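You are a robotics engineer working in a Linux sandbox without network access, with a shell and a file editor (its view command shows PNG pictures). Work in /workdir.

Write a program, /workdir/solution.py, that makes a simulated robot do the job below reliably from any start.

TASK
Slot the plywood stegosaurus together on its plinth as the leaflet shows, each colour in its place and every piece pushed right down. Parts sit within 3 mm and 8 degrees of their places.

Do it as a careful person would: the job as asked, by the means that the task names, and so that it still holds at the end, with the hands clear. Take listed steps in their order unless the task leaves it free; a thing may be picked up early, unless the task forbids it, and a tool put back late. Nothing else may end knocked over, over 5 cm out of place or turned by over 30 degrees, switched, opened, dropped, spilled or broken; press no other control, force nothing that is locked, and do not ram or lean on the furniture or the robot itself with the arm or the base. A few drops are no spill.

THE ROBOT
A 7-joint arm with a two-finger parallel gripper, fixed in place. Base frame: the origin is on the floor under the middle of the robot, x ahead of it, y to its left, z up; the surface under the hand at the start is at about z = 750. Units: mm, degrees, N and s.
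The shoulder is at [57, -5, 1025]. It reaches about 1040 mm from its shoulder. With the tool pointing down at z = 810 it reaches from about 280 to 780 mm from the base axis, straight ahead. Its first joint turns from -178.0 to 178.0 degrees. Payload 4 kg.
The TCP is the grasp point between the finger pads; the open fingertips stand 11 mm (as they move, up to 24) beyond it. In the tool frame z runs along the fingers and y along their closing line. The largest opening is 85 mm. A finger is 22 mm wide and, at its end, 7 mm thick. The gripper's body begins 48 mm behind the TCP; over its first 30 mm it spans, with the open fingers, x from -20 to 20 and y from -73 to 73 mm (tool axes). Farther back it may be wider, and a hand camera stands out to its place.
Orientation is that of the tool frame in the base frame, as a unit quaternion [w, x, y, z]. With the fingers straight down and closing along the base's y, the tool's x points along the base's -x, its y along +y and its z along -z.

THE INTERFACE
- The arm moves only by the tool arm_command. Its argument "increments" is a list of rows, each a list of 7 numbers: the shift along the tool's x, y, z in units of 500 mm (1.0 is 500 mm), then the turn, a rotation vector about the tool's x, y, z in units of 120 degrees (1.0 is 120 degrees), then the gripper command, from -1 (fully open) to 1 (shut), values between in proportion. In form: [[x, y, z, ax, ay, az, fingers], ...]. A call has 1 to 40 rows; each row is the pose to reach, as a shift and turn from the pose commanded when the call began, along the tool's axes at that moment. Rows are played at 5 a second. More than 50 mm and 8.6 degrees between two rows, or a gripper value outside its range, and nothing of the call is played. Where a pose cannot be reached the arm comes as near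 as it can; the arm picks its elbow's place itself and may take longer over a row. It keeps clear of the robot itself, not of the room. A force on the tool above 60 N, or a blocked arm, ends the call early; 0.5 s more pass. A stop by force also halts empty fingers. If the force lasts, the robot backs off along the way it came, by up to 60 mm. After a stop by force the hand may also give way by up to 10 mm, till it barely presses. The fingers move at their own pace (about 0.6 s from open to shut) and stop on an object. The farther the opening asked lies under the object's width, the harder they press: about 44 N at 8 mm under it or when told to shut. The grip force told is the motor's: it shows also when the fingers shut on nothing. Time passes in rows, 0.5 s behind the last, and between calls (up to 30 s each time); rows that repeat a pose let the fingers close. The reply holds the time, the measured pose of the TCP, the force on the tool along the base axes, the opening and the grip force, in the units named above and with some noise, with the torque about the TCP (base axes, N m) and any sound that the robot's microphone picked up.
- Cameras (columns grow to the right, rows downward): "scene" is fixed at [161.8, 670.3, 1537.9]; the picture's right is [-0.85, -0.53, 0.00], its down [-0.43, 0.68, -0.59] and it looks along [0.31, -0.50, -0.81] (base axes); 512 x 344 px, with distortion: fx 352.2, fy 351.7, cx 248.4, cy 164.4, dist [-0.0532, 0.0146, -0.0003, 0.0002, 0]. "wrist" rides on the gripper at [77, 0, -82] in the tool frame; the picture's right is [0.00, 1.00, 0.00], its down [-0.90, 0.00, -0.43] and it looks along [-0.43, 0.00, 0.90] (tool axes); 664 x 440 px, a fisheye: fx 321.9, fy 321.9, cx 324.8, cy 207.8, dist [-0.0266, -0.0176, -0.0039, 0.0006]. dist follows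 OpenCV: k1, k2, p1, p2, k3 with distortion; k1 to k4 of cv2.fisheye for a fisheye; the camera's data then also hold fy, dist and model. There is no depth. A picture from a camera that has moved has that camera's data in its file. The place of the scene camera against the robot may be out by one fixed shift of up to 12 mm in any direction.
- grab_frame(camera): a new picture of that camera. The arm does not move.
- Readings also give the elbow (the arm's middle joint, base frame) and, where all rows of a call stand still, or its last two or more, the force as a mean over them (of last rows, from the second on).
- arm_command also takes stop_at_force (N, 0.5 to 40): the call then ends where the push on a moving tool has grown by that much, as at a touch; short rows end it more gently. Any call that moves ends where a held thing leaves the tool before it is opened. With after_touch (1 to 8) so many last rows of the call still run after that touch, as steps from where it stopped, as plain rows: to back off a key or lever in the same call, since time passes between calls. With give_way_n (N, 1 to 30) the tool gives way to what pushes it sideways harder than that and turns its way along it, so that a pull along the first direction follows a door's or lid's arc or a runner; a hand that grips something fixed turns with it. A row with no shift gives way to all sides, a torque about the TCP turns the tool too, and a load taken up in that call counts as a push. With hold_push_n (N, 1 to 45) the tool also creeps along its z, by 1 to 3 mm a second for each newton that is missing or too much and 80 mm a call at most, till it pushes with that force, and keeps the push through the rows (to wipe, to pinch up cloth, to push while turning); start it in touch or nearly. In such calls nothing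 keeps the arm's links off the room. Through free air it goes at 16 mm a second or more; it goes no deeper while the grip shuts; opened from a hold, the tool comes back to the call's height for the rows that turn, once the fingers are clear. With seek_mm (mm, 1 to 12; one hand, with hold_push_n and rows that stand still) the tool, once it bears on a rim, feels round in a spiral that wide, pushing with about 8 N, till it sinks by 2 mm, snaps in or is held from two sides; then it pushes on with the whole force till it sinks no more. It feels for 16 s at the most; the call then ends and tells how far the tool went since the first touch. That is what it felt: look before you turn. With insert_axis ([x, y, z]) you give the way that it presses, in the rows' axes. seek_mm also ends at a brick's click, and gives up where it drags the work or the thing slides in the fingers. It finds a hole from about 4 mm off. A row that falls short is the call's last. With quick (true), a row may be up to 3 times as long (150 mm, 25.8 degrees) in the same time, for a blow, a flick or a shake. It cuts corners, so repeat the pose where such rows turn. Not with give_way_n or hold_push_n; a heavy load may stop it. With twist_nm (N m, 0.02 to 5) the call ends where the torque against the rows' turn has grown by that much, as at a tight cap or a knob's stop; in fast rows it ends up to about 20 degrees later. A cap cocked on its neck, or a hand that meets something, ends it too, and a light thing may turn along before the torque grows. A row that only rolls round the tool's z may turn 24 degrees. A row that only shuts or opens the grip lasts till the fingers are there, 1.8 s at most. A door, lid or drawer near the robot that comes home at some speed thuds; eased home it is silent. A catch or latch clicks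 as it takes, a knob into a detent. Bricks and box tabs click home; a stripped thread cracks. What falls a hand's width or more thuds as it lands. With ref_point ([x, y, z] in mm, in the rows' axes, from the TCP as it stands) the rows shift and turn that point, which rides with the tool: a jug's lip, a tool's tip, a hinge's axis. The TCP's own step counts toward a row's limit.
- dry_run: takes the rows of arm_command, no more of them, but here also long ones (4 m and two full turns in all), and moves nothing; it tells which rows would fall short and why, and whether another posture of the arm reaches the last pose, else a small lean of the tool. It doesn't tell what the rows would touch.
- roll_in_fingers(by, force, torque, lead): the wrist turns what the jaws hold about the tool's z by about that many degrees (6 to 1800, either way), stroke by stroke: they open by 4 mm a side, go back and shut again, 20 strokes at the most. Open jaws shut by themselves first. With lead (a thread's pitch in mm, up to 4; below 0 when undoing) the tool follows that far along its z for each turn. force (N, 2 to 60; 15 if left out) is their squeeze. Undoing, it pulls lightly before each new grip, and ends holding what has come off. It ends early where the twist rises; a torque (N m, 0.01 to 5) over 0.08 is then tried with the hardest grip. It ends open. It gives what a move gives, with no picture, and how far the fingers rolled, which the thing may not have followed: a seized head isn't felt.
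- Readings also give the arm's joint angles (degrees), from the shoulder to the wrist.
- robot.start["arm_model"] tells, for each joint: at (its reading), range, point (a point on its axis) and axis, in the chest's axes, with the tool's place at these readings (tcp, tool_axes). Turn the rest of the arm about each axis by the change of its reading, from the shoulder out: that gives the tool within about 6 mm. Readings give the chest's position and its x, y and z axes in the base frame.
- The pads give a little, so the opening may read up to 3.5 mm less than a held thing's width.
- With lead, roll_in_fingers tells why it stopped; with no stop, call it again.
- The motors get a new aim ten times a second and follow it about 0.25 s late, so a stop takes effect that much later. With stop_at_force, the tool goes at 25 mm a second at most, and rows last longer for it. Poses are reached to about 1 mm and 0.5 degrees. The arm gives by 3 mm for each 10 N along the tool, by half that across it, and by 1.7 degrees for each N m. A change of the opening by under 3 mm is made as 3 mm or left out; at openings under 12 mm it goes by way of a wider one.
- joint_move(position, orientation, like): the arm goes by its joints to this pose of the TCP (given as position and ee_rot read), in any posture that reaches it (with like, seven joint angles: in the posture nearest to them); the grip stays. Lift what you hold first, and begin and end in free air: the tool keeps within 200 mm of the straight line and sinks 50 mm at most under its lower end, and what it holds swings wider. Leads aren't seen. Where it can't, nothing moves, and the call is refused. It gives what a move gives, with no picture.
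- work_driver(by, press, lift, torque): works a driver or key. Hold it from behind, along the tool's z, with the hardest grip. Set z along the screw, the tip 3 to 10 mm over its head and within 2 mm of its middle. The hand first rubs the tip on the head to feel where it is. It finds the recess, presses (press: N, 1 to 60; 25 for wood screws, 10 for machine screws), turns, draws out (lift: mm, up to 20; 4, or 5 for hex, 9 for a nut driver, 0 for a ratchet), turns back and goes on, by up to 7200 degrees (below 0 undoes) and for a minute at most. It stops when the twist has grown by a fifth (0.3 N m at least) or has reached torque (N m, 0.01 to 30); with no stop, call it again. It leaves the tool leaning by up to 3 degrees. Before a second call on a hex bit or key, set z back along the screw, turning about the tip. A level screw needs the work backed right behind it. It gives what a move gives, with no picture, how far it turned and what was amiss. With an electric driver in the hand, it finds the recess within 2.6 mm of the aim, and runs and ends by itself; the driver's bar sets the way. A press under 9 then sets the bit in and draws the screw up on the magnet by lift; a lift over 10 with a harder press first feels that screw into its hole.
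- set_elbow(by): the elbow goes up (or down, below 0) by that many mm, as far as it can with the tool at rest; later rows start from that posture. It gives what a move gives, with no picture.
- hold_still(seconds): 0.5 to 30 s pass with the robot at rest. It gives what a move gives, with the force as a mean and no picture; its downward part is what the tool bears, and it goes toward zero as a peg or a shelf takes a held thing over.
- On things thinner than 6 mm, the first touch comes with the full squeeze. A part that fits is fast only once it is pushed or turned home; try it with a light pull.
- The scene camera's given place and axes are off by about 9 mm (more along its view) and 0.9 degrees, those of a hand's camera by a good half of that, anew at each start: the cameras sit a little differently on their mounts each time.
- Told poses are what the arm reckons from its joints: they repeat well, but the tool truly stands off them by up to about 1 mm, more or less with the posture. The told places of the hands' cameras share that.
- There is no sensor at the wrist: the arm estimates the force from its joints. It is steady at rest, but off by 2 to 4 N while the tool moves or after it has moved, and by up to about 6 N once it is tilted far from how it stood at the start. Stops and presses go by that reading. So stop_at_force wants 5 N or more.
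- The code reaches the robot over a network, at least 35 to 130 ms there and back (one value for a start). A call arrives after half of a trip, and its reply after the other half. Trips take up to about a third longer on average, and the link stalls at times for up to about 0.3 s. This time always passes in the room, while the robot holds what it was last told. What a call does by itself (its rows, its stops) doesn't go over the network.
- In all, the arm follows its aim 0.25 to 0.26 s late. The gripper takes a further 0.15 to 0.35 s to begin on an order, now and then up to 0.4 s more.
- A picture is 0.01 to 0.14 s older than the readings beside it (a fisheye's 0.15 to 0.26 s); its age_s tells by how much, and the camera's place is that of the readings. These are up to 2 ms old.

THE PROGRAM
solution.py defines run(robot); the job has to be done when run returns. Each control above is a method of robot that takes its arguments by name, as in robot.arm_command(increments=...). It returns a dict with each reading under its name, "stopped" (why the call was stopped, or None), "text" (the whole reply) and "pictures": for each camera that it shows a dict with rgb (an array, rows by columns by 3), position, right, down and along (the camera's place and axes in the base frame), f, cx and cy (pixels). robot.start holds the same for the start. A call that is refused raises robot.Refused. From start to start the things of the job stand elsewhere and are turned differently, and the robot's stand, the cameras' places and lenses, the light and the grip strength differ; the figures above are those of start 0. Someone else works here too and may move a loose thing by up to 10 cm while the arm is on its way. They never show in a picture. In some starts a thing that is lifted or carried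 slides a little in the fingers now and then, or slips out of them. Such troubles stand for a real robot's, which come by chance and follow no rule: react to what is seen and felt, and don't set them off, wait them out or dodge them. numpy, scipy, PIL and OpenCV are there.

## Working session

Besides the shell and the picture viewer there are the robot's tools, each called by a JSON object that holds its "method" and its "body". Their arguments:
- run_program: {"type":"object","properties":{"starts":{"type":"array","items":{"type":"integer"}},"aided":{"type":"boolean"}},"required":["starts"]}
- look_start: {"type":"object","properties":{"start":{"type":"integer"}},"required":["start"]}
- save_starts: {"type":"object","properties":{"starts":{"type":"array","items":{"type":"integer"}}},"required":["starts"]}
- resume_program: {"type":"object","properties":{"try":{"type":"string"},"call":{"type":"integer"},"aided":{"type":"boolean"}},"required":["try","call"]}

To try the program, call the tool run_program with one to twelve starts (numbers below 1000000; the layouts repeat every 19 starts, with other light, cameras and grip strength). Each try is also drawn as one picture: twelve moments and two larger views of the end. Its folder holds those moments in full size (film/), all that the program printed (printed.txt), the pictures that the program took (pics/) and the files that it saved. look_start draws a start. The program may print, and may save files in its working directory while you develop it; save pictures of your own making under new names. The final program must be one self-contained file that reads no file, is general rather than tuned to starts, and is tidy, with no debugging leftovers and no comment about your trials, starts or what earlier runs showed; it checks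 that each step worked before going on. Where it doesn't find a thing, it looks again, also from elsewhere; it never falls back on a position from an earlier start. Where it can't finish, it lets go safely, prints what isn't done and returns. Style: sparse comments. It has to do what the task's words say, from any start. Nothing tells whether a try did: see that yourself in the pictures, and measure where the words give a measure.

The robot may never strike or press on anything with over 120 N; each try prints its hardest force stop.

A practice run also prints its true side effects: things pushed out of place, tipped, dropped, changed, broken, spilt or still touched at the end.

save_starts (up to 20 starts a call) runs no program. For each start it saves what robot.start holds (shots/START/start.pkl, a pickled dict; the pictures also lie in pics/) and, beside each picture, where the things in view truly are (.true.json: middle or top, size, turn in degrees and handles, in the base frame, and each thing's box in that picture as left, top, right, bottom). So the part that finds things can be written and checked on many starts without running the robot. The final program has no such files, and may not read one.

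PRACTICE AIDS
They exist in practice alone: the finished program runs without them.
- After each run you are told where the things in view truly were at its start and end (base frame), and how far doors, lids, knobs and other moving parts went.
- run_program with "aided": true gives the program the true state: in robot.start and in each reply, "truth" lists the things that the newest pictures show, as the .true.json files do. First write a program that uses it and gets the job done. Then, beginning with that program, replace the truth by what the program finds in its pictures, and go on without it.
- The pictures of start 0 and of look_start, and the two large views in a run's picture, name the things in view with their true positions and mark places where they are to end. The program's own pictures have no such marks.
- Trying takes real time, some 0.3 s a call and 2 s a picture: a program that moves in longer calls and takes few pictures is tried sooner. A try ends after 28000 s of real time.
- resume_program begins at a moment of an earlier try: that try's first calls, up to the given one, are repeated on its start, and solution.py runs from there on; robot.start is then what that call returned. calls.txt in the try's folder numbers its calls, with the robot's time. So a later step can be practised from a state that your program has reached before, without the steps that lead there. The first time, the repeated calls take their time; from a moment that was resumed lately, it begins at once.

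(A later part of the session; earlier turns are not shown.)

```bash
cd /workdir && ls && cat build.sh && wc -l src/*.py dev/*.py && cat src/a_geom.py
```

```text
build.sh
dev
old
pics
runs
shots
solution.py
src
src_011
start0
v
cd /workdir && cat src/*.py dev/hooks.py "$@" > solution.py && python -c "import solution" && rm -rf __pycache__
   211 src/a_geom.py
   509 src/b_see.py
   162 src/c_arm.py
   243 src/d_plan.py
   368 src/e_job.py
    60 dev/cal0.py
    27 dev/cam.py
    23 dev/colstat.py
    21 dev/hooks.py
    48 dev/lib.py
    46 dev/mini.py
    28 dev/outl.py
    10 dev/show.py
    12 dev/t1.py
    23 dev/t2.py
    32 dev/t_case.py
    11 dev/t_end.py
    13 dev/t_grey.py
    22 dev/t_grip.py
    10 dev/t_hold.py
    11 dev/t_leaf.py
    35 dev/t_plan.py
    16 dev/t_slide.py
    30 dev/t_survey.py
    25 dev/x_drop.py
    15 dev/x_survey.py
    43 dev/x_sysid.py
  2054 total
"""Slots the plywood stegosaurus together on its plinth, guided by the hand camera."""
from contextlib import suppress
from itertools import islice, product

import cv2
import numpy as np
from scipy import ndimage
from scipy.spatial.transform import Rotation

UP = np.array([0.0, 0.0, 1.0])
TABLE_Z = 750.0
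BOARD_Z = 759.0
LATTICE = np.mgrid[0:1:4j, 0:1:4j, 0:1:4j].reshape(3, -1).T
CORNERS = np.mgrid[0:2, 0:2, 0:2].reshape(3, -1).T
RANDOM = np.random.default_rng(0)


# ---------------------------------------------------------------- poses

def turn(x=0.0, y=0.0, z=0.0):
    return Rotation.from_rotvec([x, y, z], degrees=True).as_matrix()


def pose(place=(0, 0, 0), axes=np.eye(3)):
    T = np.eye(4)
    T[:3, :3], T[:3, 3] = axes, place
    return T


def inv(T):
    return pose(-T[:3, :3].T @ T[:3, 3], T[:3, :3].T)


def apply(T, points):
    return np.asarray(points, float) @ T[:3, :3].T + T[:3, 3]


def shifted(T, by):
    return pose(T[:3, 3] + by, T[:3, :3])


def rotvec(R):
    return Rotation.from_matrix(R[:3, :3]).as_rotvec(degrees=True)


def offset(A, B):
    """Shift and turn that take A to B, in A's axes."""
    D = inv(A) @ B
    return np.r_[D[:3, 3], rotvec(D)]


def step(d):
    return pose(d[:3], turn(*d[3:6]))


def heading(T):
    return np.degrees(np.arctan2(T[1, 0], T[0, 0]))


def norm(v):
    return np.linalg.norm(v, axis=-1)


def crossing(points, ray, low, high):
    """The shares of each ray at which it enters and leaves a box."""
    ray = np.where(np.abs(ray) < 1e-9, 1e-9, ray)
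    t1, t2 = (low - points) / ray, (high - points) / ray
    return np.maximum(np.minimum(t1, t2).max(1), 0), np.minimum(np.maximum(t1, t2).min(1), 1)


# ---------------------------------------------------------------- the kit

class Shape:
    """An outline in x and z, drawn out along y."""

    def __init__(self, outline, thickness, rims=()):
        p = np.array(outline, float)
        if np.sum(p[:, 0] * np.roll(p[:, 1], -1) - p[:, 1] * np.roll(p[:, 0], -1)) < 0:
            p = p[::-1]
        self.outline, self.half = p, thickness / 2
        self.low = np.array([p[:, 0].min(), -self.half, p[:, 1].min()])
        self.high = np.array([p[:, 0].max(), self.half, p[:, 1].max()])
        self.middle = (self.low + self.high) / 2
        self.radius = norm(self.high - self.middle)
        moments = cv2.moments(p.astype(np.float32))
        self.centre = np.array([moments["m10"], 0, moments["m01"]]) / moments["m00"]
        a = np.insert(p, 1, 0.0, axis=1)
        b = np.roll(a, -1, axis=0)
        out = np.cross(b - a, [0, -1, 0]) / norm(b - a)[:, None]
        y = np.array([0.0, 1.0, 0.0])
        self.corners = np.vstack([a + y * self.half, a - y * self.half])
        edges = [(a[i] + s * y * self.half, b[i] + s * y * self.half, s * y, out[i])
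                 for i in range(len(a)) for s in (-1, 1)]
        edges += [(a[i] - y * self.half, a[i] + y * self.half, out[i - 1], out[i]) for i in range(len(a))]
        edges += [(np.array(u, float), np.array(v, float), n, n) for u, v, n in rims]
        rows = []
        for u, v, n1, n2 in edges:
            length = norm(v - u)
            count = int((length - 1) / np.clip(self.radius / 50, 1.5, 8))
            for t in (np.arange(count) + 1) / (count + 1):
                rows.append([u + (v - u) * t, (v - u) / length, n1, n2])
        self.points, self.along, self.face1, self.face2 = np.array(rows or np.zeros((0, 4, 3))).transpose(1, 0, 2)
        spread = RANDOM.uniform(self.low, self.high, (600, 3))
        self.inner = spread[self.covers(spread[:, ::2])]
        counts = (2 * norm(b - a)).astype(int) + 2
        self.band = np.vstack([np.linspace(u, v, n) for u, v, n in zip(a, b, counts)])
        self.band_out = np.repeat(out, counts, axis=0)
        gap = np.clip(self.radius / 25, 3, 12)
        ring = np.vstack([np.linspace(u, v, int(norm(v - u) / gap) + 1, endpoint=False) for u, v in zip(a, b)])
        face = np.mgrid[self.low[0]:self.high[0]:gap, 0:1, self.low[2]:self.high[2]:gap].reshape(3, -1).T
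        face = face[self.covers(face[:, ::2])]
        self.skin = np.vstack([ring + y * s for s in np.linspace(-self.half, self.half, int(thickness / gap) + 2)]
                              + [face - y * self.half, face + y * self.half])

    def covers(self, xz):
        a, b = self.outline, np.roll(self.outline, -1, axis=0)
        x, z = xz[:, :1], xz[:, 1:]
        cut = a[:, 0] + (z - a[:, 1]) * (b[:, 0] - a[:, 0]) / (b[:, 1] - a[:, 1] + 1e-9)
        return (((a[:, 1] > z) != (b[:, 1] > z)) & (x < cut)).sum(1) % 2 == 1

    def blocks(self, points, eye):
        """Which of the lines from the points to the eye pass through the shape."""
        ray = eye - points
        enter, leave = crossing(points, ray, self.low, self.high)
        hit = enter < leave
        if hit.any() and len(self.outline) != 4:
            u = (points + ray * enter[:, None])[hit][:, ::2]
            d = (ray * (leave - enter)[:, None])[hit][:, None, ::2]
            e = np.roll(self.outline, -1, axis=0) - self.outline
            w = self.outline - u[:, None]
            det = d[..., 0] * e[:, 1] - d[..., 1] * e[:, 0] + 1e-12
            s = (w[..., 0] * e[:, 1] - w[..., 1] * e[:, 0]) / det
            t = (w[..., 0] * d[..., 1] - w[..., 1] * d[..., 0]) / det
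            hit[hit] = ((s > 0) & (s < 1) & (t > 0) & (t < 1)).any(1) | self.covers(u + d[:, 0] / 2)
        return hit


def box(x, y, z, rims=()):
    return Shape([(-x / 2, 0), (x / 2, 0), (x / 2, z), (-x / 2, z)], y, rims)


def mirrored(half):
    return half + [(-x, z) for x, z in half[::-1] if x]


def slot(x, mouth, floor):
    """A slot's corners, running anticlockwise round the outline."""
    s = np.sign(floor - mouth)
    side = [(4.8, mouth), (3.2, mouth + 1.6 * s), (3.2, floor)]
    return [(x - s * u, z) for u, z in side] + [(x + s * u, z) for u, z in side[::-1]]


def slotted(side, floor_below=None, floor_above=None):
    below = slot(0, 0, floor_below)[3:] if floor_below else []
    above = slot(0, side[-1][1], floor_above)[:3] if floor_above else []
    return Shape(mirrored(below + side + above), 6)


def rim(x, half_x, half_y, z, facing):
    c = [(x + a * half_x, b * half_y, z) for a, b in ((-1, -1), (1, -1), (1, 1), (-1, 1))]
    return [(c[i - 1], c[i], facing * UP) for i in range(4)]


LEG = slotted([(0, 36), (7, 33.7), (11.7, 24), (13, 0), (28, 0), (29, 1.5), (29, 38), (25, 61.5), (14, 72)], None, 58)
BIG_RIB = slotted([(19.6, 0), (25.2, 6.4), (28, 19.2), (27, 39.7), (20.7, 55), (8.7, 64)], 18, 54)
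SMALL_RIB = slotted([(14.7, 0), (20.2, 6.7), (23, 19), (22.2, 31.4), (16.2, 47), (8.8, 56)], 18, 46)
BIG_PLATE = slotted([(11, 0), (17.5, 18.5), (17.3, 28.7), (4, 50), (0, 52)], 10)
SMALL_PLATE = slotted([(11, 0), (17.5, 14.2), (17.4, 23.6), (4, 40.3), (0, 42)], 10)
TAIL = slotted([(10, 0), (18, 16), (27, 40), (27, 42), (14, 33), (11.5, 54), (10.5, 54), (5, 32), (0, 30)], 12)
BODY = Shape([(-168, 40), (-168, 36), (-140, 16), (-104, 10), (-70, 0)] + slot(-40, 0, 14) + slot(40, 0, 14)
             + [(76, 0), (142, 10), (142, 35), (141, 36), (127, 36), (126, 35), (126, 22), (119, 22), (107, 27),
                (88, 40), (72, 48)] + slot(60, 48.8, 36) + slot(20, 52, 36) + slot(-20, 51.8, 36)
             + slot(-60, 49, 36) + [(-70, 48.5), (-99, 39.5), (-116, 36.4)] + slot(-131, 36, 26.3)
             + [(-145, 36.3)], 6)
HEAD = Shape([(-15, 0), (34, 0), (38, 3), (38, 8), (34, 14), (20, 19), (8, 26), (-5.5, 26), (-12.5, 21.5),
              (-15, 12)], 15, rim(0, 8.3, 3.3, 0, -1))
PLINTH = box(170, 84, 18, rim(-40, 3.3, 29.5, 18, 1) + rim(40, 3.3, 29.5, 18, 1))
CLEAT = box(28, 28, 11)
STAND = box(44, 19, 12)
LONG_STAND = box(126, 19, 12)
LEAFLET = Shape([(0, 0), (190, 0), (190, 270)], 640)
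BOARD_HALF = np.array([400.0, 170.0])


class Seat:
    """A piece's place on the plinth or body. It slides down by travel and first meets its mate at catch;
    the fingertips may come down to floor, all in mm above the piece's foot."""

    def __init__(self, name, shape, colour, mate, x, z, yaw, travel, catch, floor):
        self.name, self.shape, self.colour, self.mate = name, shape, colour, mate
        self.T, self.travel, self.catch, self.floor = pose((x, 0, z), turn(z=yaw)), travel, catch, floor
        self.overhangs = abs(x) > 100
        self.piece = None


def leaflet_steps():
    return [
        Seat("front legs", LEG, "teal", "plinth", 40, 6, 90, 12, 12, 42),
        Seat("back legs", LEG, "teal", "plinth", -40, 6, 90, 12, 12, 42),
        Seat("body", BODY, "green", "plinth", 0, 50, 0, 28, 14, 20),
        Seat("yellow rib", SMALL_RIB, "yellow", "body", 60, 18, 90, 32, 18, 35),
        Seat("orange rib", BIG_RIB, "orange", "body", 20, 18, 90, 34, 18, 38),
        Seat("red rib", BIG_RIB, "red", "body", -20, 18, 90, 34, 18, 38),
        Seat("purple rib", SMALL_RIB, "purple", "body", -60, 18, 90, 32, 18, 35),
        Seat("front pink plate", SMALL_PLATE, "pink", "body", 60, 54, 0, 20, 10, 23),
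        Seat("front blue plate", BIG_PLATE, "blue", "body", 20, 62, 0, 20, 10, 24),
        Seat("back blue plate", BIG_PLATE, "blue", "body", -20, 62, 0, 20, 10, 24),
        Seat("back pink plate", SMALL_PLATE, "pink", "body", -60, 54, 0, 20, 10, 23),
        Seat("tail", TAIL, "white", "body", -131, 14, 90, 22, 12, 26),
        Seat("head", HEAD, "green", "body", 134, 22, 0, 14, 14, 4),
    ]
```

```bash
cd /workdir && cat src/e_job.py
```

```text
# ---------------------------------------------------------------- the job

GRIP_PLAY = np.array([0.7, 0.3, 0.15, 0.2, 0.3, 0.2])
MATE_PLAY = np.array([1.5, 1.5, 1.0, 0.7, 0.7, 0.7])
SEAT_PLAY = np.array([1.5, 1.5, 1.5, 3.0, 3.0, 3.0])
CRUISE_Z = 1020.0
TOP = 90 * UP

# where to aim, along and across a piece, at each go; the plinth's slots have no lead-in across
NUDGES = [(0, 0), (1.5, 0), (-1.5, 0), (3, 0), (-3, 0), (0, 1.4), (0, -1.4)]
LEG_NUDGES = [(0, 0), (0, 0.45), (0, -0.45), (1.3, 0), (-1.3, 0), (0, 0.9), (0, -0.9),
              (1.3, 0.5), (-1.3, -0.5), (1.3, -0.5), (-1.3, 0.5)]

# the camera's place from the plinth and its height, then the hand's yaw and lean
STATIONS = [([0, 20, 1110], 270, 10), ([0, -20, 1110], 90, 10), ([20, -240, 1060], 180, 20),
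            ([-60, 0, 1100], 180, 45), ([20, 240, 1060], 180, 20)]
FAR_STATIONS = [([-120, 380, 1100], 180, 15), ([80, 330, 1100], 225, 25), ([-140, 130, 1100], 180, 15),
                ([100, 0, 1130], 180, 25), ([-140, -130, 1100], 180, 15), ([80, -330, 1100], 135, 25),
                ([-120, -380, 1100], 180, 15)]


class Job:
    def __init__(self, robot):
        self.arm = Arm(robot)
        self.seats = leaflet_steps()
        self.plinth = Thing("plinth", PLINTH, "wood")
        self.pieces = [Thing(seat.name, seat.shape, seat.colour) for seat in self.seats]
        self.body, self.head = self.pieces[2], self.pieces[-1]
        self.fixtures, self.cleats, self.board = [], [], np.eye(4)
        self.held = self.first_view = self.first_grip = None
        self.width = 0.0

    def known(self, *but):
        return [t for t in [self.plinth] + self.fixtures + self.pieces if t.T is not None and t not in but]

    def room(self, *but, finished=False):
        model = [Thing(s.name, s.shape, s.colour, self.goal(s)) for s in self.seats[:-1] if finished]
        return Room(self.known(self.held, *but) + self.cleats + model, self.board, self.arm.kin)

    def mate(self, seat):
        return self.body if seat.mate == "body" else self.plinth

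    def goal(self, seat):
        return self.plinth.T @ (self.seats[2].T if seat.mate == "body" else np.eye(4)) @ seat.T

    # -- getting about

    def follow(self, T):
        arm = self.arm
        for way in self.room().route(arm.aim, T, arm.opening, self.held):
            if not arm.play(paced(way, 30 if self.held else 40) + [way[-1]]):
                raise Trouble(f"stopped on the way: {arm.stopped or 'out of reach'}")

    def move(self, T, opening=None):
        """Goes there by a clear way. An empty hand flies high up where the elbow has strayed."""
        arm = self.arm
        if opening and opening < arm.opening - 3:
            arm.set_fingers(opening)
        if not self.held and (abs(arm.joints[2]) > 12 or arm.kin.posture(arm.aim) is None):
            with suppress(Trouble):
                self.follow(arm.kin.raised(arm.aim, CRUISE_Z))
            if arm.tool[2, 3] > CRUISE_Z - 35:
                arm.swing(arm.kin.raised(T, CRUISE_Z))
        self.follow(T)
        if opening and abs(opening - arm.opening) > 1.5:
            arm.set_fingers(opening)
        else:
            arm.play([T] * 3)

    def looks(self, poses):
        """Pictures from those of the poses that the arm gets to."""
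        for T in poses:
            try:
                self.move(T, 85)
            except Trouble as trouble:
                log("  look skipped", trouble)
                continue
            yield self.arm.look()

    def overview(self, stations, centre=None):
        centre = self.plinth.T[:3, 3] if centre is None else centre
        poses = [pose(centre * [1, 1, 0] + place - facing(yaw, lean) @ CAMERA_PLACE, facing(yaw, lean))
                 for place, yaw, lean in stations]
        return self.looks(self.arm.kin.eased(T) for T in poses)

    def looks_at(self, thing, count, distance=175):
        T, shape = thing.at(), thing.shape
        points = apply(T, shape.points[::len(shape.points) // 60])
        return islice(self.looks(self.room().vantages(points, T[:3, 1], max(distance, 1.7 * shape.radius), thing)), count)

    # -- finding things

    def find_plinth(self):
        """Finds the plinth, and by it how the camera sits on its mount; gives the views."""
        arm, plinth = self.arm, self.plinth
        for view in self.overview([([x, y, 1140], 180, 20) for x, y in ((560, 230), (520, 0), (480, 430), (450, -200))],
                                  np.zeros(3)):
            places = [search([view], plinth, [], arm.tool[:3, 3])]
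            if places[0] is not None:
                break
        else:
            raise Trouble("no plinth in sight")
        views, seeing = [view], [view]
        for view in self.overview(STATIONS, places[0][:3, 3]):
            views.append(view)
            T = search([view], plinth, [], places[0][:3, 3]) if len(places) < 3 else None
            if T is not None:
                seeing.append(view)
                places.append(T)
        plinth.T = shift_mount(seeing, places)
        fit(views, {plinth: sliding(plinth.T)}, [], (8, 6, 4, 2.5), calibrate=True)
        return views

    def survey(self):
        views, plinth = self.find_plinth(), self.plinth
        self.fixtures = find_leaflet(views, plinth)
        for _ in range(2):
            for piece in sorted(self.pieces, key=lambda p: -p.shape.radius):
                if piece.T is None:
                    piece.T = search(views, piece, self.known(), plinth.T[:3, 3])
                    if piece.T is not None and piece.shape is not HEAD and piece.T[2, 2] > 0.9:
                        self.fixtures.append(Thing("stand", LONG_STAND if piece is self.body else STAND, None, piece.T))
            fit(views, {t: sliding(t.T) for t in self.known(*self.fixtures)}, self.known(), (3, 2, 1.5), calibrate=True)
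        self.board = plinth.T @ pose((0, 40, 0))
        self.cleats = [Thing("cleat", CLEAT, None, plinth.T @ pose((x, y, 0))) for x in (-80, 80) for y in (-37, 37)]
        log("survey", offset(np.eye(4), self.arm.camera.mount), "missing", [p.name for p in self.pieces if p.T is None]); show(self)

    def inspect(self, piece):
        """Makes sure of a piece's pose from close by and from several sides."""
        middle, views = piece.middle(), list(self.looks_at(piece, 3))
        piece.T = search(views, piece, self.known(piece), middle, 40 + piece.shape.radius) if views else None
        log("  inspect", piece.name, None if piece.T is None else (piece.middle(), piece.T[2, :3])); show(self)
        return piece.T is not None

    def hunt(self, piece, near):
        """Looks for a piece round about near, then all over the board and beyond."""
        piece.on = piece.T = None
        ground = np.mgrid[-60:61:20, -60:61:20, 0:1].reshape(3, -1).T + [*near[:2], BOARD_Z + 20]
        for views, span in ((islice(self.looks(self.room().vantages(ground, np.zeros(3), 270)), 4), 200),
                            (self.overview(STATIONS), 420), (self.overview(FAR_STATIONS), 520)):
            views = list(views)
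            piece.T = search(views, piece, self.known(), near, span) if views else None
            log("  hunt", piece.name, span, None if piece.T is None else (piece.middle(), piece.T[2, :3])); show(self)
            if piece.T is not None and self.inspect(piece):
                return
        raise Trouble(f"can't find the {piece.name}")

    def sits(self, seat, piece, view):
        """Whether the view shows the piece right down in the seat."""
        mate, others = self.mate(seat), self.known(piece)
        home = mate.T
        fit([view], {mate: MATE_PLAY}, others)
        wanted = mate.T @ seat.T
        share, T = tried([view], piece, others, wanted, SEAT_PLAY)
        mate.T = home
        miss = offset(wanted @ pose(seat.shape.centre), T @ pose(seat.shape.centre))
        log("  sits", seat.name, "%.2f" % share, miss); show(self)
        return share > 0.55 and norm(miss[:3]) < 2.3 and norm(miss[3:]) < 5

    def confirm(self, seat, piece):
        """Takes the piece for seated and looks whether it is."""
        seat.piece = piece
        piece.on, piece.T = (None, self.goal(seat)) if piece is self.body else (self.mate(seat), seat.T)
        if not any(self.sits(seat, piece, view) for view in self.looks_at(piece, 3)):
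            seat.piece = None
            self.hunt(piece, piece.middle())

    # -- handling

    def check_hold(self):
        if abs(self.arm.opening - self.width) > 3.6:
            raise Trouble("nothing in the fingers")

    def pick(self, piece, G, width):
        arm = self.arm
        T = piece.T @ G
        free = self.room().clear([backed(T, LIFT), backed(T, 2 * APPROACH)], 3, width + GAPE, None, [T])
        height = APPROACH if free else LIFT
        self.move(backed(T, height), width + GAPE)
        before = piece.T
        share, piece.T = tried([arm.look()], piece, self.known(piece), piece.T, sliding(piece.T, 2, 3))
        log("  pick", piece.name, offset(before, piece.T), "agree %.2f" % share); show(self)
        if share < 0.45:
            raise Trouble(f"the {piece.name} is not where it was")
        T = piece.T @ G
        arm.settle(backed(T, height), 0.6)
        if not arm.go(T, pace=8, rest=2, stop_at_force=9) and norm(arm.tool[:3, 3] - T[:3, 3]) > 2:
            raise Trouble(f"touched something on the way down to the {piece.name}")
        miss = offset(arm.tool, T) * [1, 0, 1, 0, 1, 0]
        arm.set_fingers(0)
        self.width = width
        self.check_hold()
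        piece.on, piece.T, self.held = HAND, step(miss) @ inv(G), piece
        self.first_view = arm.look()
        fit([self.first_view], {piece: GRIP_PLAY}, self.known())
        log("  grip", offset(step(miss) @ inv(G), piece.T)); show(self)
        self.first_grip = piece.T
        if not arm.go(backed(T, LIFT), pace=8):
            raise Trouble(f"could not lift the {piece.name}")

    def sight(self, seat):
        """Measures in one picture how the held piece has slid and where its mate is, which it gives."""
        self.check_hold()
        piece, mate, view = self.held, self.mate(seat), self.arm.look()
        piece.T = self.first_grip
        slid = slide(self.first_view, view, piece, self.known())
        piece.T = shifted(piece.T, -view.tool[2, :3] * slid * (slid > 1))
        home = mate.T
        fit([view], {mate: MATE_PLAY}, self.known())
        share = agreement([view], [p for p in self.pieces if p.on is mate], self.known())
        log("  sight slid", slid, "mate", offset(home, mate.T), "%.2f" % share); show(self)
        found, mate.T = mate.T, home
        return found, share

    def insert(self, seat, flip):
        arm, piece = self.arm, self.held

        def above(mate, height, nudge=(0, 0)):
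            return shifted(mate @ seat.T @ pose((*nudge, 0)) @ flip @ inv(piece.T), UP * height)

        self.move(above(self.mate(seat).T, seat.travel + HOVER))
        mate, _ = self.sight(seat)
        for nudge in LEG_NUDGES if seat.shape is LEG else NUDGES:
            arm.settle(above(mate, seat.travel + 4, nudge))
            mate, share = self.sight(seat)
            arm.settle(above(mate, seat.travel + 4, nudge))
            # a push on the neck or tail tips the body before it can be felt, so look for that
            for height in (seat.catch - 7, 1) if seat.overhangs else (-2.5,):
                arm.go(above(mate, height, nudge), pace=3, rest=2, stop_at_force=6)
                arm.play([arm.aim] * 2)
                after, still = self.sight(seat)
                tipped = seat.overhangs and (still < 0.6 * share or norm(apply(after, TOP) - apply(mate, TOP)) > 2.8)
                if tipped:
                    break
            left = arm.tool[2, 3] - above(mate, 0)[2, 3]
            log("  left %.1f" % left, "tipped" * int(tipped), nudge, arm.force)
            if left < 0.6 * seat.catch and not tipped:
                # the joints are loose, so swing the body back in line with the plinth
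                straight = mate @ step([0, 0, 0, 0, 0, offset(mate, self.mate(seat).T)[5]])
                arm.go(shifted(arm.aim, above(straight, 0)[:3, 3] - above(mate, 0, nudge)[:3, 3]), pace=1, rest=2)
                return self.let_go(seat.travel + HOVER)
            arm.go(shifted(arm.aim, UP * max(seat.travel + 5 - left, 4)), pace=4)
        raise Trouble(f"the {piece.name} won't go in")

    def let_go(self, rise):
        arm, piece = self.arm, self.held
        piece.on, piece.T, self.held = None, arm.tool @ piece.T, None
        arm.set_fingers(self.width + GAPE)
        arm.go(backed(arm.aim, rise), pace=8)

    def put_down(self, place):
        arm, piece = self.arm, self.held
        T = place @ inv(piece.T)
        self.move(shifted(T, UP * HOVER))
        for force in (6, 10):
            self.check_hold()
            if arm.tool[2, 3] - T[2, 3] > 2:
                arm.go(shifted(T, UP * -2), pace=3, rest=2, stop_at_force=force)
        log("  put down", offset(T, arm.tool), arm.force)
        self.let_go(APPROACH)

    def free_hand(self):
        """Sets down what the fingers hold, opens them and draws back."""
        arm, piece = self.arm, self.held
        if piece and abs(arm.opening - self.width) < 3.6:
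            room, grips = self.room(), [(0, inv(piece.T), self.width)]
            spots = room.free_spots(arm.tool[:3, 3])
            ways = (way for a in (0, 90, -90) for way in placements(piece.shape, grips, turn(x=a), room, spots))
            for way in islice(ways, 3):
                with suppress(Trouble):
                    return self.put_down(way[1])
        if piece:
            return self.let_go(APPROACH)
        if arm.fingers == 1:
            arm.set_fingers(max(arm.opening, self.width) + GAPE)
        arm.go(backed(arm.aim, APPROACH), pace=8)

    # -- the steps

    def seating(self, piece, T, seat, finished=False):
        room = self.room(piece, finished=finished)
        return seating_grip(T, seat, self.goal(seat), room, room)

    def prepare(self, piece, seat, finished=False):
        """Turns and moves a piece till it stands upright where it can be taken for its seat."""
        for _ in range(4):
            now = self.seating(piece, piece.T, seat, finished)[0]
            if now < 8:
                return
            room = self.room(piece)
            cost, place, G, width = regrasp(piece.shape, piece.T, room, room.free_spots(piece.middle()),
                                            lambda T: self.seating(piece, T, seat, finished)[0])
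            if place is None or now < np.inf and now < self.seating(piece, place, seat, finished)[0] + 3:
                return
            log("REGRASP", piece.name, "%.1f" % cost, "width %.1f" % width, "to", place[:2, 3], place[2, :3], "lean", np.degrees(np.arcsin([(piece.T @ G)[2, 0], (place @ G)[2, 0]])))
            self.pick(piece, G, width)
            self.put_down(place)
            if not self.inspect(piece):
                self.hunt(piece, place[:3, 3])

    def fill(self, seat, piece):
        self.prepare(piece, seat)
        cost, G, flip = self.seating(piece, piece.T, seat)
        if G is None:
            raise Trouble(f"can't get hold of the {piece.name}")
        log("SEAT", seat.name, "cost %.1f" % cost, "lean %.0f" % np.degrees(np.arcsin(G[2, 0])))
        self.pick(piece, G, 2 * piece.shape.half)
        self.insert(seat, flip)
        self.confirm(seat, piece)

    def recover(self, piece, seat):
        """Finds out where a piece is after something has gone wrong with it."""
        self.free_hand()
        near = self.arm.tool[:3, 3] if piece.T is None else piece.middle()
        if norm(near[:2] - self.goal(seat)[:2, 3]) < 30 and (seat.mate == "plinth" or self.seats[2].piece):
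            self.confirm(seat, piece)
        else:
            self.hunt(piece, near)

    def persist(self, piece, seat, action, done):
        """Repeats the action, looking afresh after each mishap."""
        for _ in range(6):
            try:
                if piece.T is None:
                    self.hunt(piece, self.plinth.middle())
                action()
            except Trouble as trouble:
                print(f"{seat.name}: {trouble}")
                log("TROUBLE", seat.name, trouble)
                self.recover(piece, seat)
            if done():
                return
        raise Trouble(f"gave up on the {seat.name}")

    def complete(self, seat):
        used = [s.piece for s in self.seats]
        alike = [p for p in self.pieces if (p.shape, p.colour) == (seat.shape, seat.colour) and p not in used]
        piece = max(alike, key=lambda p: -1 if p.T is None else norm(p.middle()[:2]))
        self.persist(piece, seat, lambda: self.fill(seat, piece), lambda: seat.piece)

    def work(self):
        self.survey()
        for piece in self.pieces:
            if piece.T is None or (piece is self.head and not self.inspect(piece)):
                self.hunt(piece, self.plinth.middle())
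        # the body's neck may come to stand over the loose head
        self.persist(self.head, self.seats[-1], lambda: self.prepare(self.head, self.seats[-1], True), lambda: True)
        for seat in self.seats:
            self.complete(seat)
        self.audit()

    def audit(self):
        views = list(self.looks_at(self.body, 3))
        for seat in self.seats:
            if not any(self.sits(seat, seat.piece, view) for view in views):
                log("AUDIT doubts", seat.name)


def run(robot):
    job = Job(robot)
    try:
        job.work()
    except Trouble as trouble:
        print(f"stopping: {trouble}")
        log("STOP", trouble)
    print("not done:", [s.name for s in job.seats if not s.piece])
```

```bash
cd /workdir && cat src/c_arm.py src/d_plan.py
```

```text
# ---------------------------------------------------------------- moving

DOWN = np.diag([-1.0, 1.0, -1.0])


class Trouble(Exception):
    """A step did not go as planned; the caller looks again and decides."""


class Kinematics:
    def __init__(self, start):
        model = start["arm_model"]
        self.chest = pose(start["chest position"], np.array(start["chest axes"], float).T)
        self.zero, self.limits = np.array(model["at"]), np.array(model["range"])
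        self.points, self.axes = np.array(model["point"]), np.array(model["axis"])
        self.axes /= norm(self.axes)[:, None]
        self.tool = pose(model["tcp"], Rotation.from_matrix(np.array(model["tool_axes"]).T).as_matrix())
        self.shoulder = apply(self.chest, [*self.points[0, :2], self.points[1, 2]])
        self.hand_length = norm(self.points[5] - model["tcp"])
        self.span = norm(self.points[3] - self.points[1]) + norm(self.points[5] - self.points[3])

    def forward(self, q):
        T, points, axes = self.chest, [], []
        turns = Rotation.from_rotvec(self.axes * (q - self.zero)[:, None], degrees=True).as_matrix()
        for p, a, R in zip(self.points, self.axes, turns):
            points.append(apply(T, p))
            axes.append(T[:3, :3] @ a)
            T = T @ pose(p - R @ p, R)
        return T @ self.tool, np.array(points), np.array(axes)

    def spare_reach(self, T):
        return self.span - norm(T[:3, 3] - self.hand_length * T[:3, 2] - self.shoulder)

    def posture(self, T):
        """Joint angles for the pose with the elbow up, or None."""
        if self.spare_reach(T) < 4:
            return None
        wrist = T[:3, 3] - self.hand_length * T[:3, 2] - self.shoulder
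        swing = np.degrees(np.arctan2(wrist[1], wrist[0]))
        roll = np.degrees(np.arctan2(-T[0, 1], T[1, 1]))
        q = np.array([swing, 35, 0, 80, 0, 65, (roll - swing) % 360 - 180])
        free = [0, 1, 3, 4, 5, 6]
        for _ in range(40):
            now, points, axes = self.forward(q)
            miss = np.r_[(T[:3, 3] - now[:3, 3]) / 300, np.radians(rotvec(T[:3, :3] @ now[:3, :3].T))]
            if norm(miss) < 2e-3:
                q = (q + 180) % 360 - 180
                return q if (q > self.limits[:, 0] + 6).all() and (q < self.limits[:, 1] - 6).all() else None
            J = np.hstack([np.cross(axes, now[:3, 3] - points) / 300, axes]).T[:, free]
            d = np.degrees(np.linalg.solve(J.T @ J + 1e-4 * np.eye(6), J.T @ miss))
            q[free] += d * min(1, 20 / np.abs(d).max())
        return None

    def eased(self, T):
        """A pose near T that the arm can take: drawn inward, or pointing farther out to spare the wrist."""
        out = (T[:3, 3] - self.shoulder) * [1, 1, 0]
        out /= norm(out)
        T = next((P for P in (shifted(T, -out * d) for d in range(0, 400, 4)) if self.spare_reach(P) > 8), T)
        leaning = (pose(T[:3, 3], turn(*np.cross(out, UP) * angle) @ T[:3, :3]) for angle in range(0, 50, 8))
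        return next((P for P in leaning if self.posture(P) is not None), T)

    def raised(self, T, z):
        return self.eased(shifted(T, UP * (z - T[2, 3]))) if z > T[2, 3] else T

    def sweep(self, A, B):
        """A way from A to B that the joints can follow, or None."""
        if norm(offset(A, B)) < 1:
            return [A, B]
        a, b = self.posture(A), self.posture(B)
        if a is None or b is None:
            return None
        if np.abs(b - a).max() < 12:
            return [A, B]
        return [A] + [self.forward(a + (b - a) * s)[0] for s in np.linspace(0, 1, 9)[1:-1]] + [B]


def facing(yaw, lean=0.0):
    """Tool axes: turned about the vertical, then leaning so that the camera rises."""
    return turn(z=yaw) @ DOWN @ turn(y=lean)


def paced(way, pace):
    """Poses along the way, about pace mm apart, with an easy start and end."""
    legs = [offset(A, B) for A, B in zip(way, way[1:])]
    cost = np.cumsum([0] + [max(norm(d[:3]) / pace, norm(d[3:]) / 7, 1e-6) for d in legs])
    count = int(np.ceil(cost[-1]))
    speed = np.r_[0.5, np.ones(count - 1), 0.5] if count > 2 else np.ones(count)
    marks = np.interp(np.cumsum(speed) / speed.sum() * cost[-1], cost, np.arange(len(way)))
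    return [way[int(m)] @ step(legs[int(m)] * (m % 1)) for m in marks[:-1]] + [way[-1]]


class Arm:
    """tool is the measured pose, aim the one last commanded."""

    def __init__(self, robot):
        self.robot, self.kin = robot, Kinematics(robot.start)
        self.camera, self.fingers = Camera(), -1.0
        self.take(robot.start)
        self.aim = self.tool

    def take(self, reply):
        w, x, y, z = reply["ee_rot"]
        self.tool = pose(reply["position"], Rotation.from_quat([x, y, z, w]).as_matrix())
        self.force = np.array(reply["contact_force"], float)
        self.opening, self.joints = reply["opening"], np.array(reply["joint angles"], float)
        self.stopped = reply["stopped"]
        note(self, reply)

    def play(self, poses, **options):
        """Goes through the poses; tells whether it got to the last."""
        while poses:
            steps = [offset(self.aim, T) for T in poses[:40]]
            far = [i for i, d in enumerate(steps) if norm(d[:3]) > 480 or norm(d[3:]) > 115]
            count = far[0] if far else len(steps)
            rows = [[float(v) for v in (*(d[:3] / 500), *(d[3:] / 120), self.fingers)] for d in steps[:count]]
            self.take(self.robot.arm_command(increments=rows, **options))
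            self.aim, poses = poses[count - 1], poses[count:]
            miss = offset(self.aim, self.tool)
            if self.stopped or norm(miss[:3]) > 5 or norm(miss[3:]) > 2:
                self.aim = self.tool
                return False
        return True

    def go(self, T, pace=35.0, rest=0, **options):
        return self.play(paced([self.aim, T], pace) + [T] * rest, **options)

    def settle(self, T, within=0.4):
        """The joints stick by some tenths of a millimetre, so come at the pose anew till it is met."""
        if norm(offset(self.aim, T)) > 0.05:
            self.go(T, pace=10, rest=3)
        for tries in range(9):
            miss = self.tool[:3, 3] - T[:3, 3]
            if norm(miss * [1, 1, 0.4]) < within * (1 + tries / 8):
                break
            self.aim = shifted(self.aim, 0.3 * miss)
            angle = RANDOM.uniform(0, 2 * np.pi)
            aside = shifted(T, [1.5 * np.cos(angle), 1.5 * np.sin(angle), 1.0])
            self.play([aside] * 2 + [T] * 4)

    def swing(self, T):
        """Goes there by the joints, ending with the elbow on top; tells whether it did."""
        like, quat = self.kin.posture(T), np.roll(Rotation.from_matrix(T[:3, :3]).as_quat(), 1)
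        if like is None:
            return False
        try:
            self.take(self.robot.joint_move(position=T[:3, 3].tolist(), orientation=quat.tolist(), like=like.tolist()))
        except self.robot.Refused:
            return False
        self.aim = self.tool if self.stopped else T
        return not self.stopped

    def set_fingers(self, opening):
        self.fingers = max(1 - 2 * opening / 85, -1.0)
        self.play([self.aim] * 3)

    def look(self):
        reply = self.robot.grab_frame(camera="wrist")
        view = View(reply["pictures"]["wrist"], self.camera, self.tool, self.opening)
        keep(view, self, reply)
        return view


# ---------------------------------------------------------------- planning

APPROACH = 50.0
HOVER = 20.0
LIFT = 24.0
GAPE = 10.0
HALF_TURN = pose(axes=turn(z=180))


def box_gap(points, low, high):
    out = np.maximum(low - points, points - high)
    return (norm(np.maximum(out, 0)) + np.minimum(out.max(-1), 0)).min(initial=30.0)


def upward(line):
    """The direction nearest to straight up that is square to the line."""
    up = UP - line * line[2]
    return up / norm(up)


def backed(T, by):
    """The tool drawn back upward in the plane of its pads."""
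    return shifted(T, by * upward(T[:3, 1]))


class Room:
    """What the hand and its load have to keep clear of."""

    def __init__(self, things, board, kin):
        self.things, self.board, self.kin = things, board, kin
        self.points = np.vstack([np.zeros((0, 3))] + [apply(t.at(), t.shape.skin) for t in things])

    def off_board(self, points):
        return (np.abs(apply(inv(self.board), points)[..., :2]) - BOARD_HALF).max(-1)

    def height(self, points):
        return (points[..., 2] - np.where(self.off_board(points) < 5, BOARD_Z, TABLE_Z)).min()

    def hand_height(self, T, opening):
        boxes = hand_boxes(opening)
        return self.height(apply(T, np.where(CORNERS[:, None], boxes[:, 1], boxes[:, 0])))

    def gap_round(self, shape, T):
        return box_gap(apply(inv(T), self.points), shape.low, shape.high)

    def clearance(self, T, opening, held=None):
        boxes = hand_boxes(opening)
        local = apply(inv(T), self.points)
        near = local[((local > boxes[:, 0].min(0) - 30) & (local < boxes[:, 1].max(0) + 30)).all(1)]
        gap = min(box_gap(near[:, None], boxes[:, 0], boxes[:, 1]), self.hand_height(T, opening))
        if held:
            gap = min(gap, self.gap_round(held.shape, T @ held.T), self.height(apply(T @ held.T, held.shape.corners)))
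        return gap

    def clear(self, way, margin, opening, held, ends):
        """Whether the way keeps the margin, or as much of it as it can near the ends."""
        gaps = [(T[:3, 3], self.clearance(T, opening, held)) for T in ends]
        return all(self.clearance(T, opening, held) + 1.5
                   > min(margin, *(gap + 0.2 * norm(T[:3, 3] - place) for place, gap in gaps)) for T in paced(way, 15))

    def exit(self, T, opening, held=None):
        """The pose to go to from T in order to rise freely, or None."""
        across = T[:3, 1] * [1, 1, 0]
        asides = [np.zeros(3)] + [turn(z=a) @ across * d for d in (50, 100) for a in (90, 270, 0, 180)]
        for margin, aside in product((7, 3.5), asides):
            S = shifted(T, aside)
            if self.clear([T, S, self.kin.raised(S, BOARD_Z + 240)], margin, opening, held, [T]):
                if not aside.any() or self.kin.posture(S) is not None:
                    return S
        return None

    def route(self, A, B, opening, held=None):
        """The lowest clear way from A to B, as stretches to be run one after another."""
        exits = [self.exit(T, opening, held) for T in (A, B)]
        for height in np.arange(min(A[2, 3], B[2, 3]), 1160, 15) if all(S is not None for S in exits) else ():
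            a, b = (self.kin.raised(S, height) for S in exits)
            across = self.kin.sweep(a, b)
            if across and self.clear(across, HOVER, opening, held, (A, B)):
                stretches = [A, exits[0]], [exits[0], a], across, [b, exits[1]], [exits[1], B]
                return [way for way in stretches if norm(offset(way[0], way[-1])) > 0.01]
        raise Trouble("no clear way")

    def strain(self, T, width, rise):
        """What speaks against gripping at this pose and rising from it; inf where it can't be done."""
        gap = self.clearance(T, width + GAPE)
        if gap < 0.7 or self.kin.spare_reach(shifted(T, UP * rise)) < 6:
            return np.inf
        gap = min(gap, *(self.clearance(backed(T, rise * share), width + GAPE) for share in (0.3, 0.6, 1)))
        q = self.kin.posture(T)
        if gap < 0.7 or q is None or abs(q[6]) > 160 or self.clearance(T, width + 3) < 0.3:
            return np.inf
        return max(3.5 - gap, 0) + max(abs(q[6]) - 115, 0) / 12 + max(abs(q[5]) - 95, 0) / 4

    def vantage(self, point, azimuth, distance):
        """A clear tool pose that shows the point aslant from that side, or None."""
        for farther in (0, 35, 70, 110):
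            eye = point + (distance + farther) * turn(z=azimuth) @ turn(y=38) @ UP
            options = []
            for yaw in (90, 180, 270):
                R = turn(z=azimuth) @ turn(y=15) @ facing(yaw, 15)
                T = pose(eye - R @ CAMERA_PLACE, R)
                q = self.kin.posture(T) if min(self.clearance(T, opening) for opening in (19, 85)) > 25 else None
                if q is not None and abs(q[6]) < 150 and abs(q[5]) < 102:
                    options.append((abs(q[6]) + 60 * (yaw == 180), T))
            if options:
                return min(options, key=lambda o: o[0])[1]
        return None

    def vantages(self, points, face, distance, but=None):
        """Tool poses that show the points, each from a side unlike those before."""
        point, sides = points.mean(0), {}
        for azimuth in range(0, 360, 30):
            ray = turn(z=azimuth) @ turn(y=38) @ UP
            seen = unblocked(points, point + distance * ray, [t for t in self.things if t is not but]).mean()
            sides[azimuth] = (seen + 0.05) * (1 + abs(ray @ face)) * (1 - 0.1 * ray[0])
        while sides:
            azimuth = max(sides, key=sides.get)
            del sides[azimuth]
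            T = self.vantage(point, azimuth, distance)
            if T is not None:
                yield T
                sides = {a: worth * (0.2 + abs(np.sin(np.radians(a - azimuth) / 2))) for a, worth in sides.items()}

    def free_spots(self, near):
        """Places on the board with room about them, well within reach."""
        grid = apply(self.board, np.mgrid[-330:331:55, -125:126:50, 0:1].reshape(3, -1).T)[:, :2]
        room = np.array([norm(self.points[:, :2] - spot).min() for spot in grid])
        worth = np.minimum(room, 100) - 0.08 * norm(grid - near[:2]) - 0.5 * np.maximum(abs(norm(grid) - 540) - 90, 0)
        return grid[np.argsort(-worth)[:6]]


def face_grip(shape, floor, side, lean):
    """The tool's pose on an upright piece, with the pads on its faces."""
    R = facing(side, lean)
    tips = np.array([shape.centre[0] + 8 * R[0, 2], 0, floor + 11 * abs(R[2, 0])])
    return pose(tips - fingertip(2 * shape.half) * R[:, 2], R)


def seating_grip(T, seat, goal, now, then):
    """The best grip and half turn that take an upright piece from T to the goal, with their cost."""
    shape, best = seat.shape, (np.inf, None, None)
    flips = [np.eye(4)] + [HALF_TURN] * (shape not in (HEAD, BODY))
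    for lean, side in product((0, 10, -10, 20, 30, -20, 40, -30, 50, -40), (0, 180)):
        # from the snout's side the camera sees little of the body
        cost = max(lean / 10, -lean / 7) + 9 * (shape is HEAD and side > 0)
        if cost < best[0] and T[2, 2] > 0.97:
            G = face_grip(shape, seat.floor, side, lean)
            taking = cost + now.strain(T @ G, 2 * shape.half, APPROACH)
            for flip in flips:
                if taking < best[0]:
                    total = taking + then.strain(goal @ flip @ G, 2 * shape.half, seat.travel + HOVER)
                    total += norm(rotvec(inv(T) @ goal @ flip)) / 400
                    best = min(best, (total, G, flip), key=lambda b: b[0])
    return best


def pinches(shape, T):
    """Closing lines on the shape, each with the two patches that the pads would meet and how skew they lie."""
    y, up = np.array([0.0, shape.half, 0.0]), T[2, :3]
    flat, highest = shape.inner * [1, 0, 1], shape.band[(shape.band @ up).argmax()]
    for share in (0, 0.4, 0.8):
        patch = flat[np.argsort(norm(flat - shape.centre - share * (highest - shape.centre)))[:12]]
        yield y / shape.half, [patch + y, patch - y], 0.0
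    edge = np.vstack([shape.band[::2] + share * y for share in np.linspace(-1, 1, 5)])
    lines = [turn(y=a)[:, 0] for a in (np.degrees(np.arctan2(up[0], up[2])), *range(0, 180, 15))]
    lines += [turn(z=a)[:, 0] @ T[:3, :3] for a in range(0, 180, 15) if 0.2 < abs(up[1]) < 0.98]
    for line in lines:
        reach = edge @ line
        if np.ptp(reach) < 77:
            ends = [edge[reach > reach.max() - 0.7], edge[reach < reach.min() + 0.7]]
            skew = norm(np.cross(ends[0][:, None] - ends[1], line)).min() / np.ptp(reach)
            if skew < 0.45:
                yield line, ends, skew


def loose_grips(shape, T, room):
    """Grips on a piece that lies anyhow, each as cost, tool pose on the piece and width; the best first."""
    grips = []
    for line, patches, skew in pinches(shape, T):
        y = T[:3, :3] @ line
        if abs(y[2]) > 0.8:
            continue
        up = upward(y)
        frame = np.array([np.cross(y, up), y, up]).T
        width = (patches[0] @ line).max() - (patches[1] @ line).min()
        middle, tip = (patches[0].mean(0) + patches[1].mean(0)) / 2, fingertip(width)
        cost = norm(np.cross(middle - shape.centre, line)) / 20 + 2 * abs(y[2]) + width / 40 + 15 * skew
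        for side, lean in product((0, 180), (0, -15, 15, -28, 30, 45, 62)):
            R = frame @ facing(side, lean)
            centred = pose(apply(T, middle) - R @ [np.clip(-lean / 2, -11, 11), 0, tip], R)
            spare = (room.hand_height(centred, width) - 0.9) / up[2]
            for aside, deep in product((0, -3, 3, -6, 6, -11, 11, -15, 15), {min(spare, 10), min(spare, 2)}):
                G = inv(T) @ shifted(centred, frame @ [aside, 0, -deep])
                on_pads = [apply(inv(G), patch) for patch in patches]
                depth = min(np.minimum(11 - np.abs(p[:, 0]), tip - p[:, 2]).max() for p in on_pads)
                if depth > 2.4:
                    grips.append((cost + 6 / (depth - 2) + abs(lean) / 40, G, width))
    return sorted(grips, key=lambda g: g[0])


def placements(shape, grips, R, room, spots, taking=lambda G, width: 0):
    """Ways to set a piece down so turned with one of the grips: cost, place, grip and width; the best first."""
    rest, usable, found = resting(shape, R), {}, []
    for cost, G, width in grips:
        tool, kind = shifted(rest @ G, [*spots[0], 0]), G[:3, :3].round(2).tobytes()
        if len(usable) < 3 and kind not in usable and tool[2, 2] < -0.42:
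            short = max(0.75 - room.hand_height(tool, width), 0)
            if short <= (10 if abs(R[2, 1]) > 0.2 else 0) and (abs(tool[2, 1]) < 0.1 or R[2, 2] < 0.99):
                cost += short / 3 + taking(G, width)
                if cost < np.inf:
                    usable[kind] = cost, shifted(rest, UP * short), G, width
    for (rank, spot), yaw, (cost, rest, G, width) in product(enumerate(spots), range(0, 360, 30), usable.values()):
        place = pose((*spot, 0), turn(z=yaw)) @ rest
        if room.gap_round(shape, place) > 15 and room.off_board(apply(place, shape.corners)).max() < -5:
            found.append((cost + rank / 4 + room.strain(place @ G, width, APPROACH), place, G, width))
    return sorted((f for f in found if f[0] < np.inf), key=lambda f: f[0])


def regrasp(shape, T, room, spots, seating_cost, steps=2):
    """The next step toward standing a piece up for seating, as cost, place, grip and width: upright at once,
    else flat where it can be stood up from, else as it lies but in the open."""
    def taking(G, width):
        load = Thing("load", shape, None, inv(G))
        load.on = HAND
        cost = room.strain(T @ G, width, LIFT)
        return cost if cost == np.inf or room.exit(backed(T @ G, LIFT), width + GAPE, load) is not None else np.inf

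    grips = loose_grips(shape, T, room)
    best = (np.inf, None, None, None)
    for cost, place, G, width in placements(shape, grips, np.eye(3), room, spots, taking)[:30]:
        if cost < best[0]:
            best = min(best, (cost + seating_cost(place), place, G, width), key=lambda way: way[0])
    if best[0] > 13 and steps > 1:
        ways = [way for a in (90, -90) for way in placements(shape, grips, turn(x=a), room, spots, taking)]
        for way in sorted(ways, key=lambda way: way[0])[:24:3]:
            onward = [way[1][:2, 3], spots[0]]
            if way[0] < best[0] - 5 and regrasp(shape, way[1], room, onward, seating_cost, 1)[0] < best[0]:
                return way
        if best[0] == np.inf:
            return (placements(shape, grips, T[:3, :3], room, spots, taking) + [best])[0]
    return best
```

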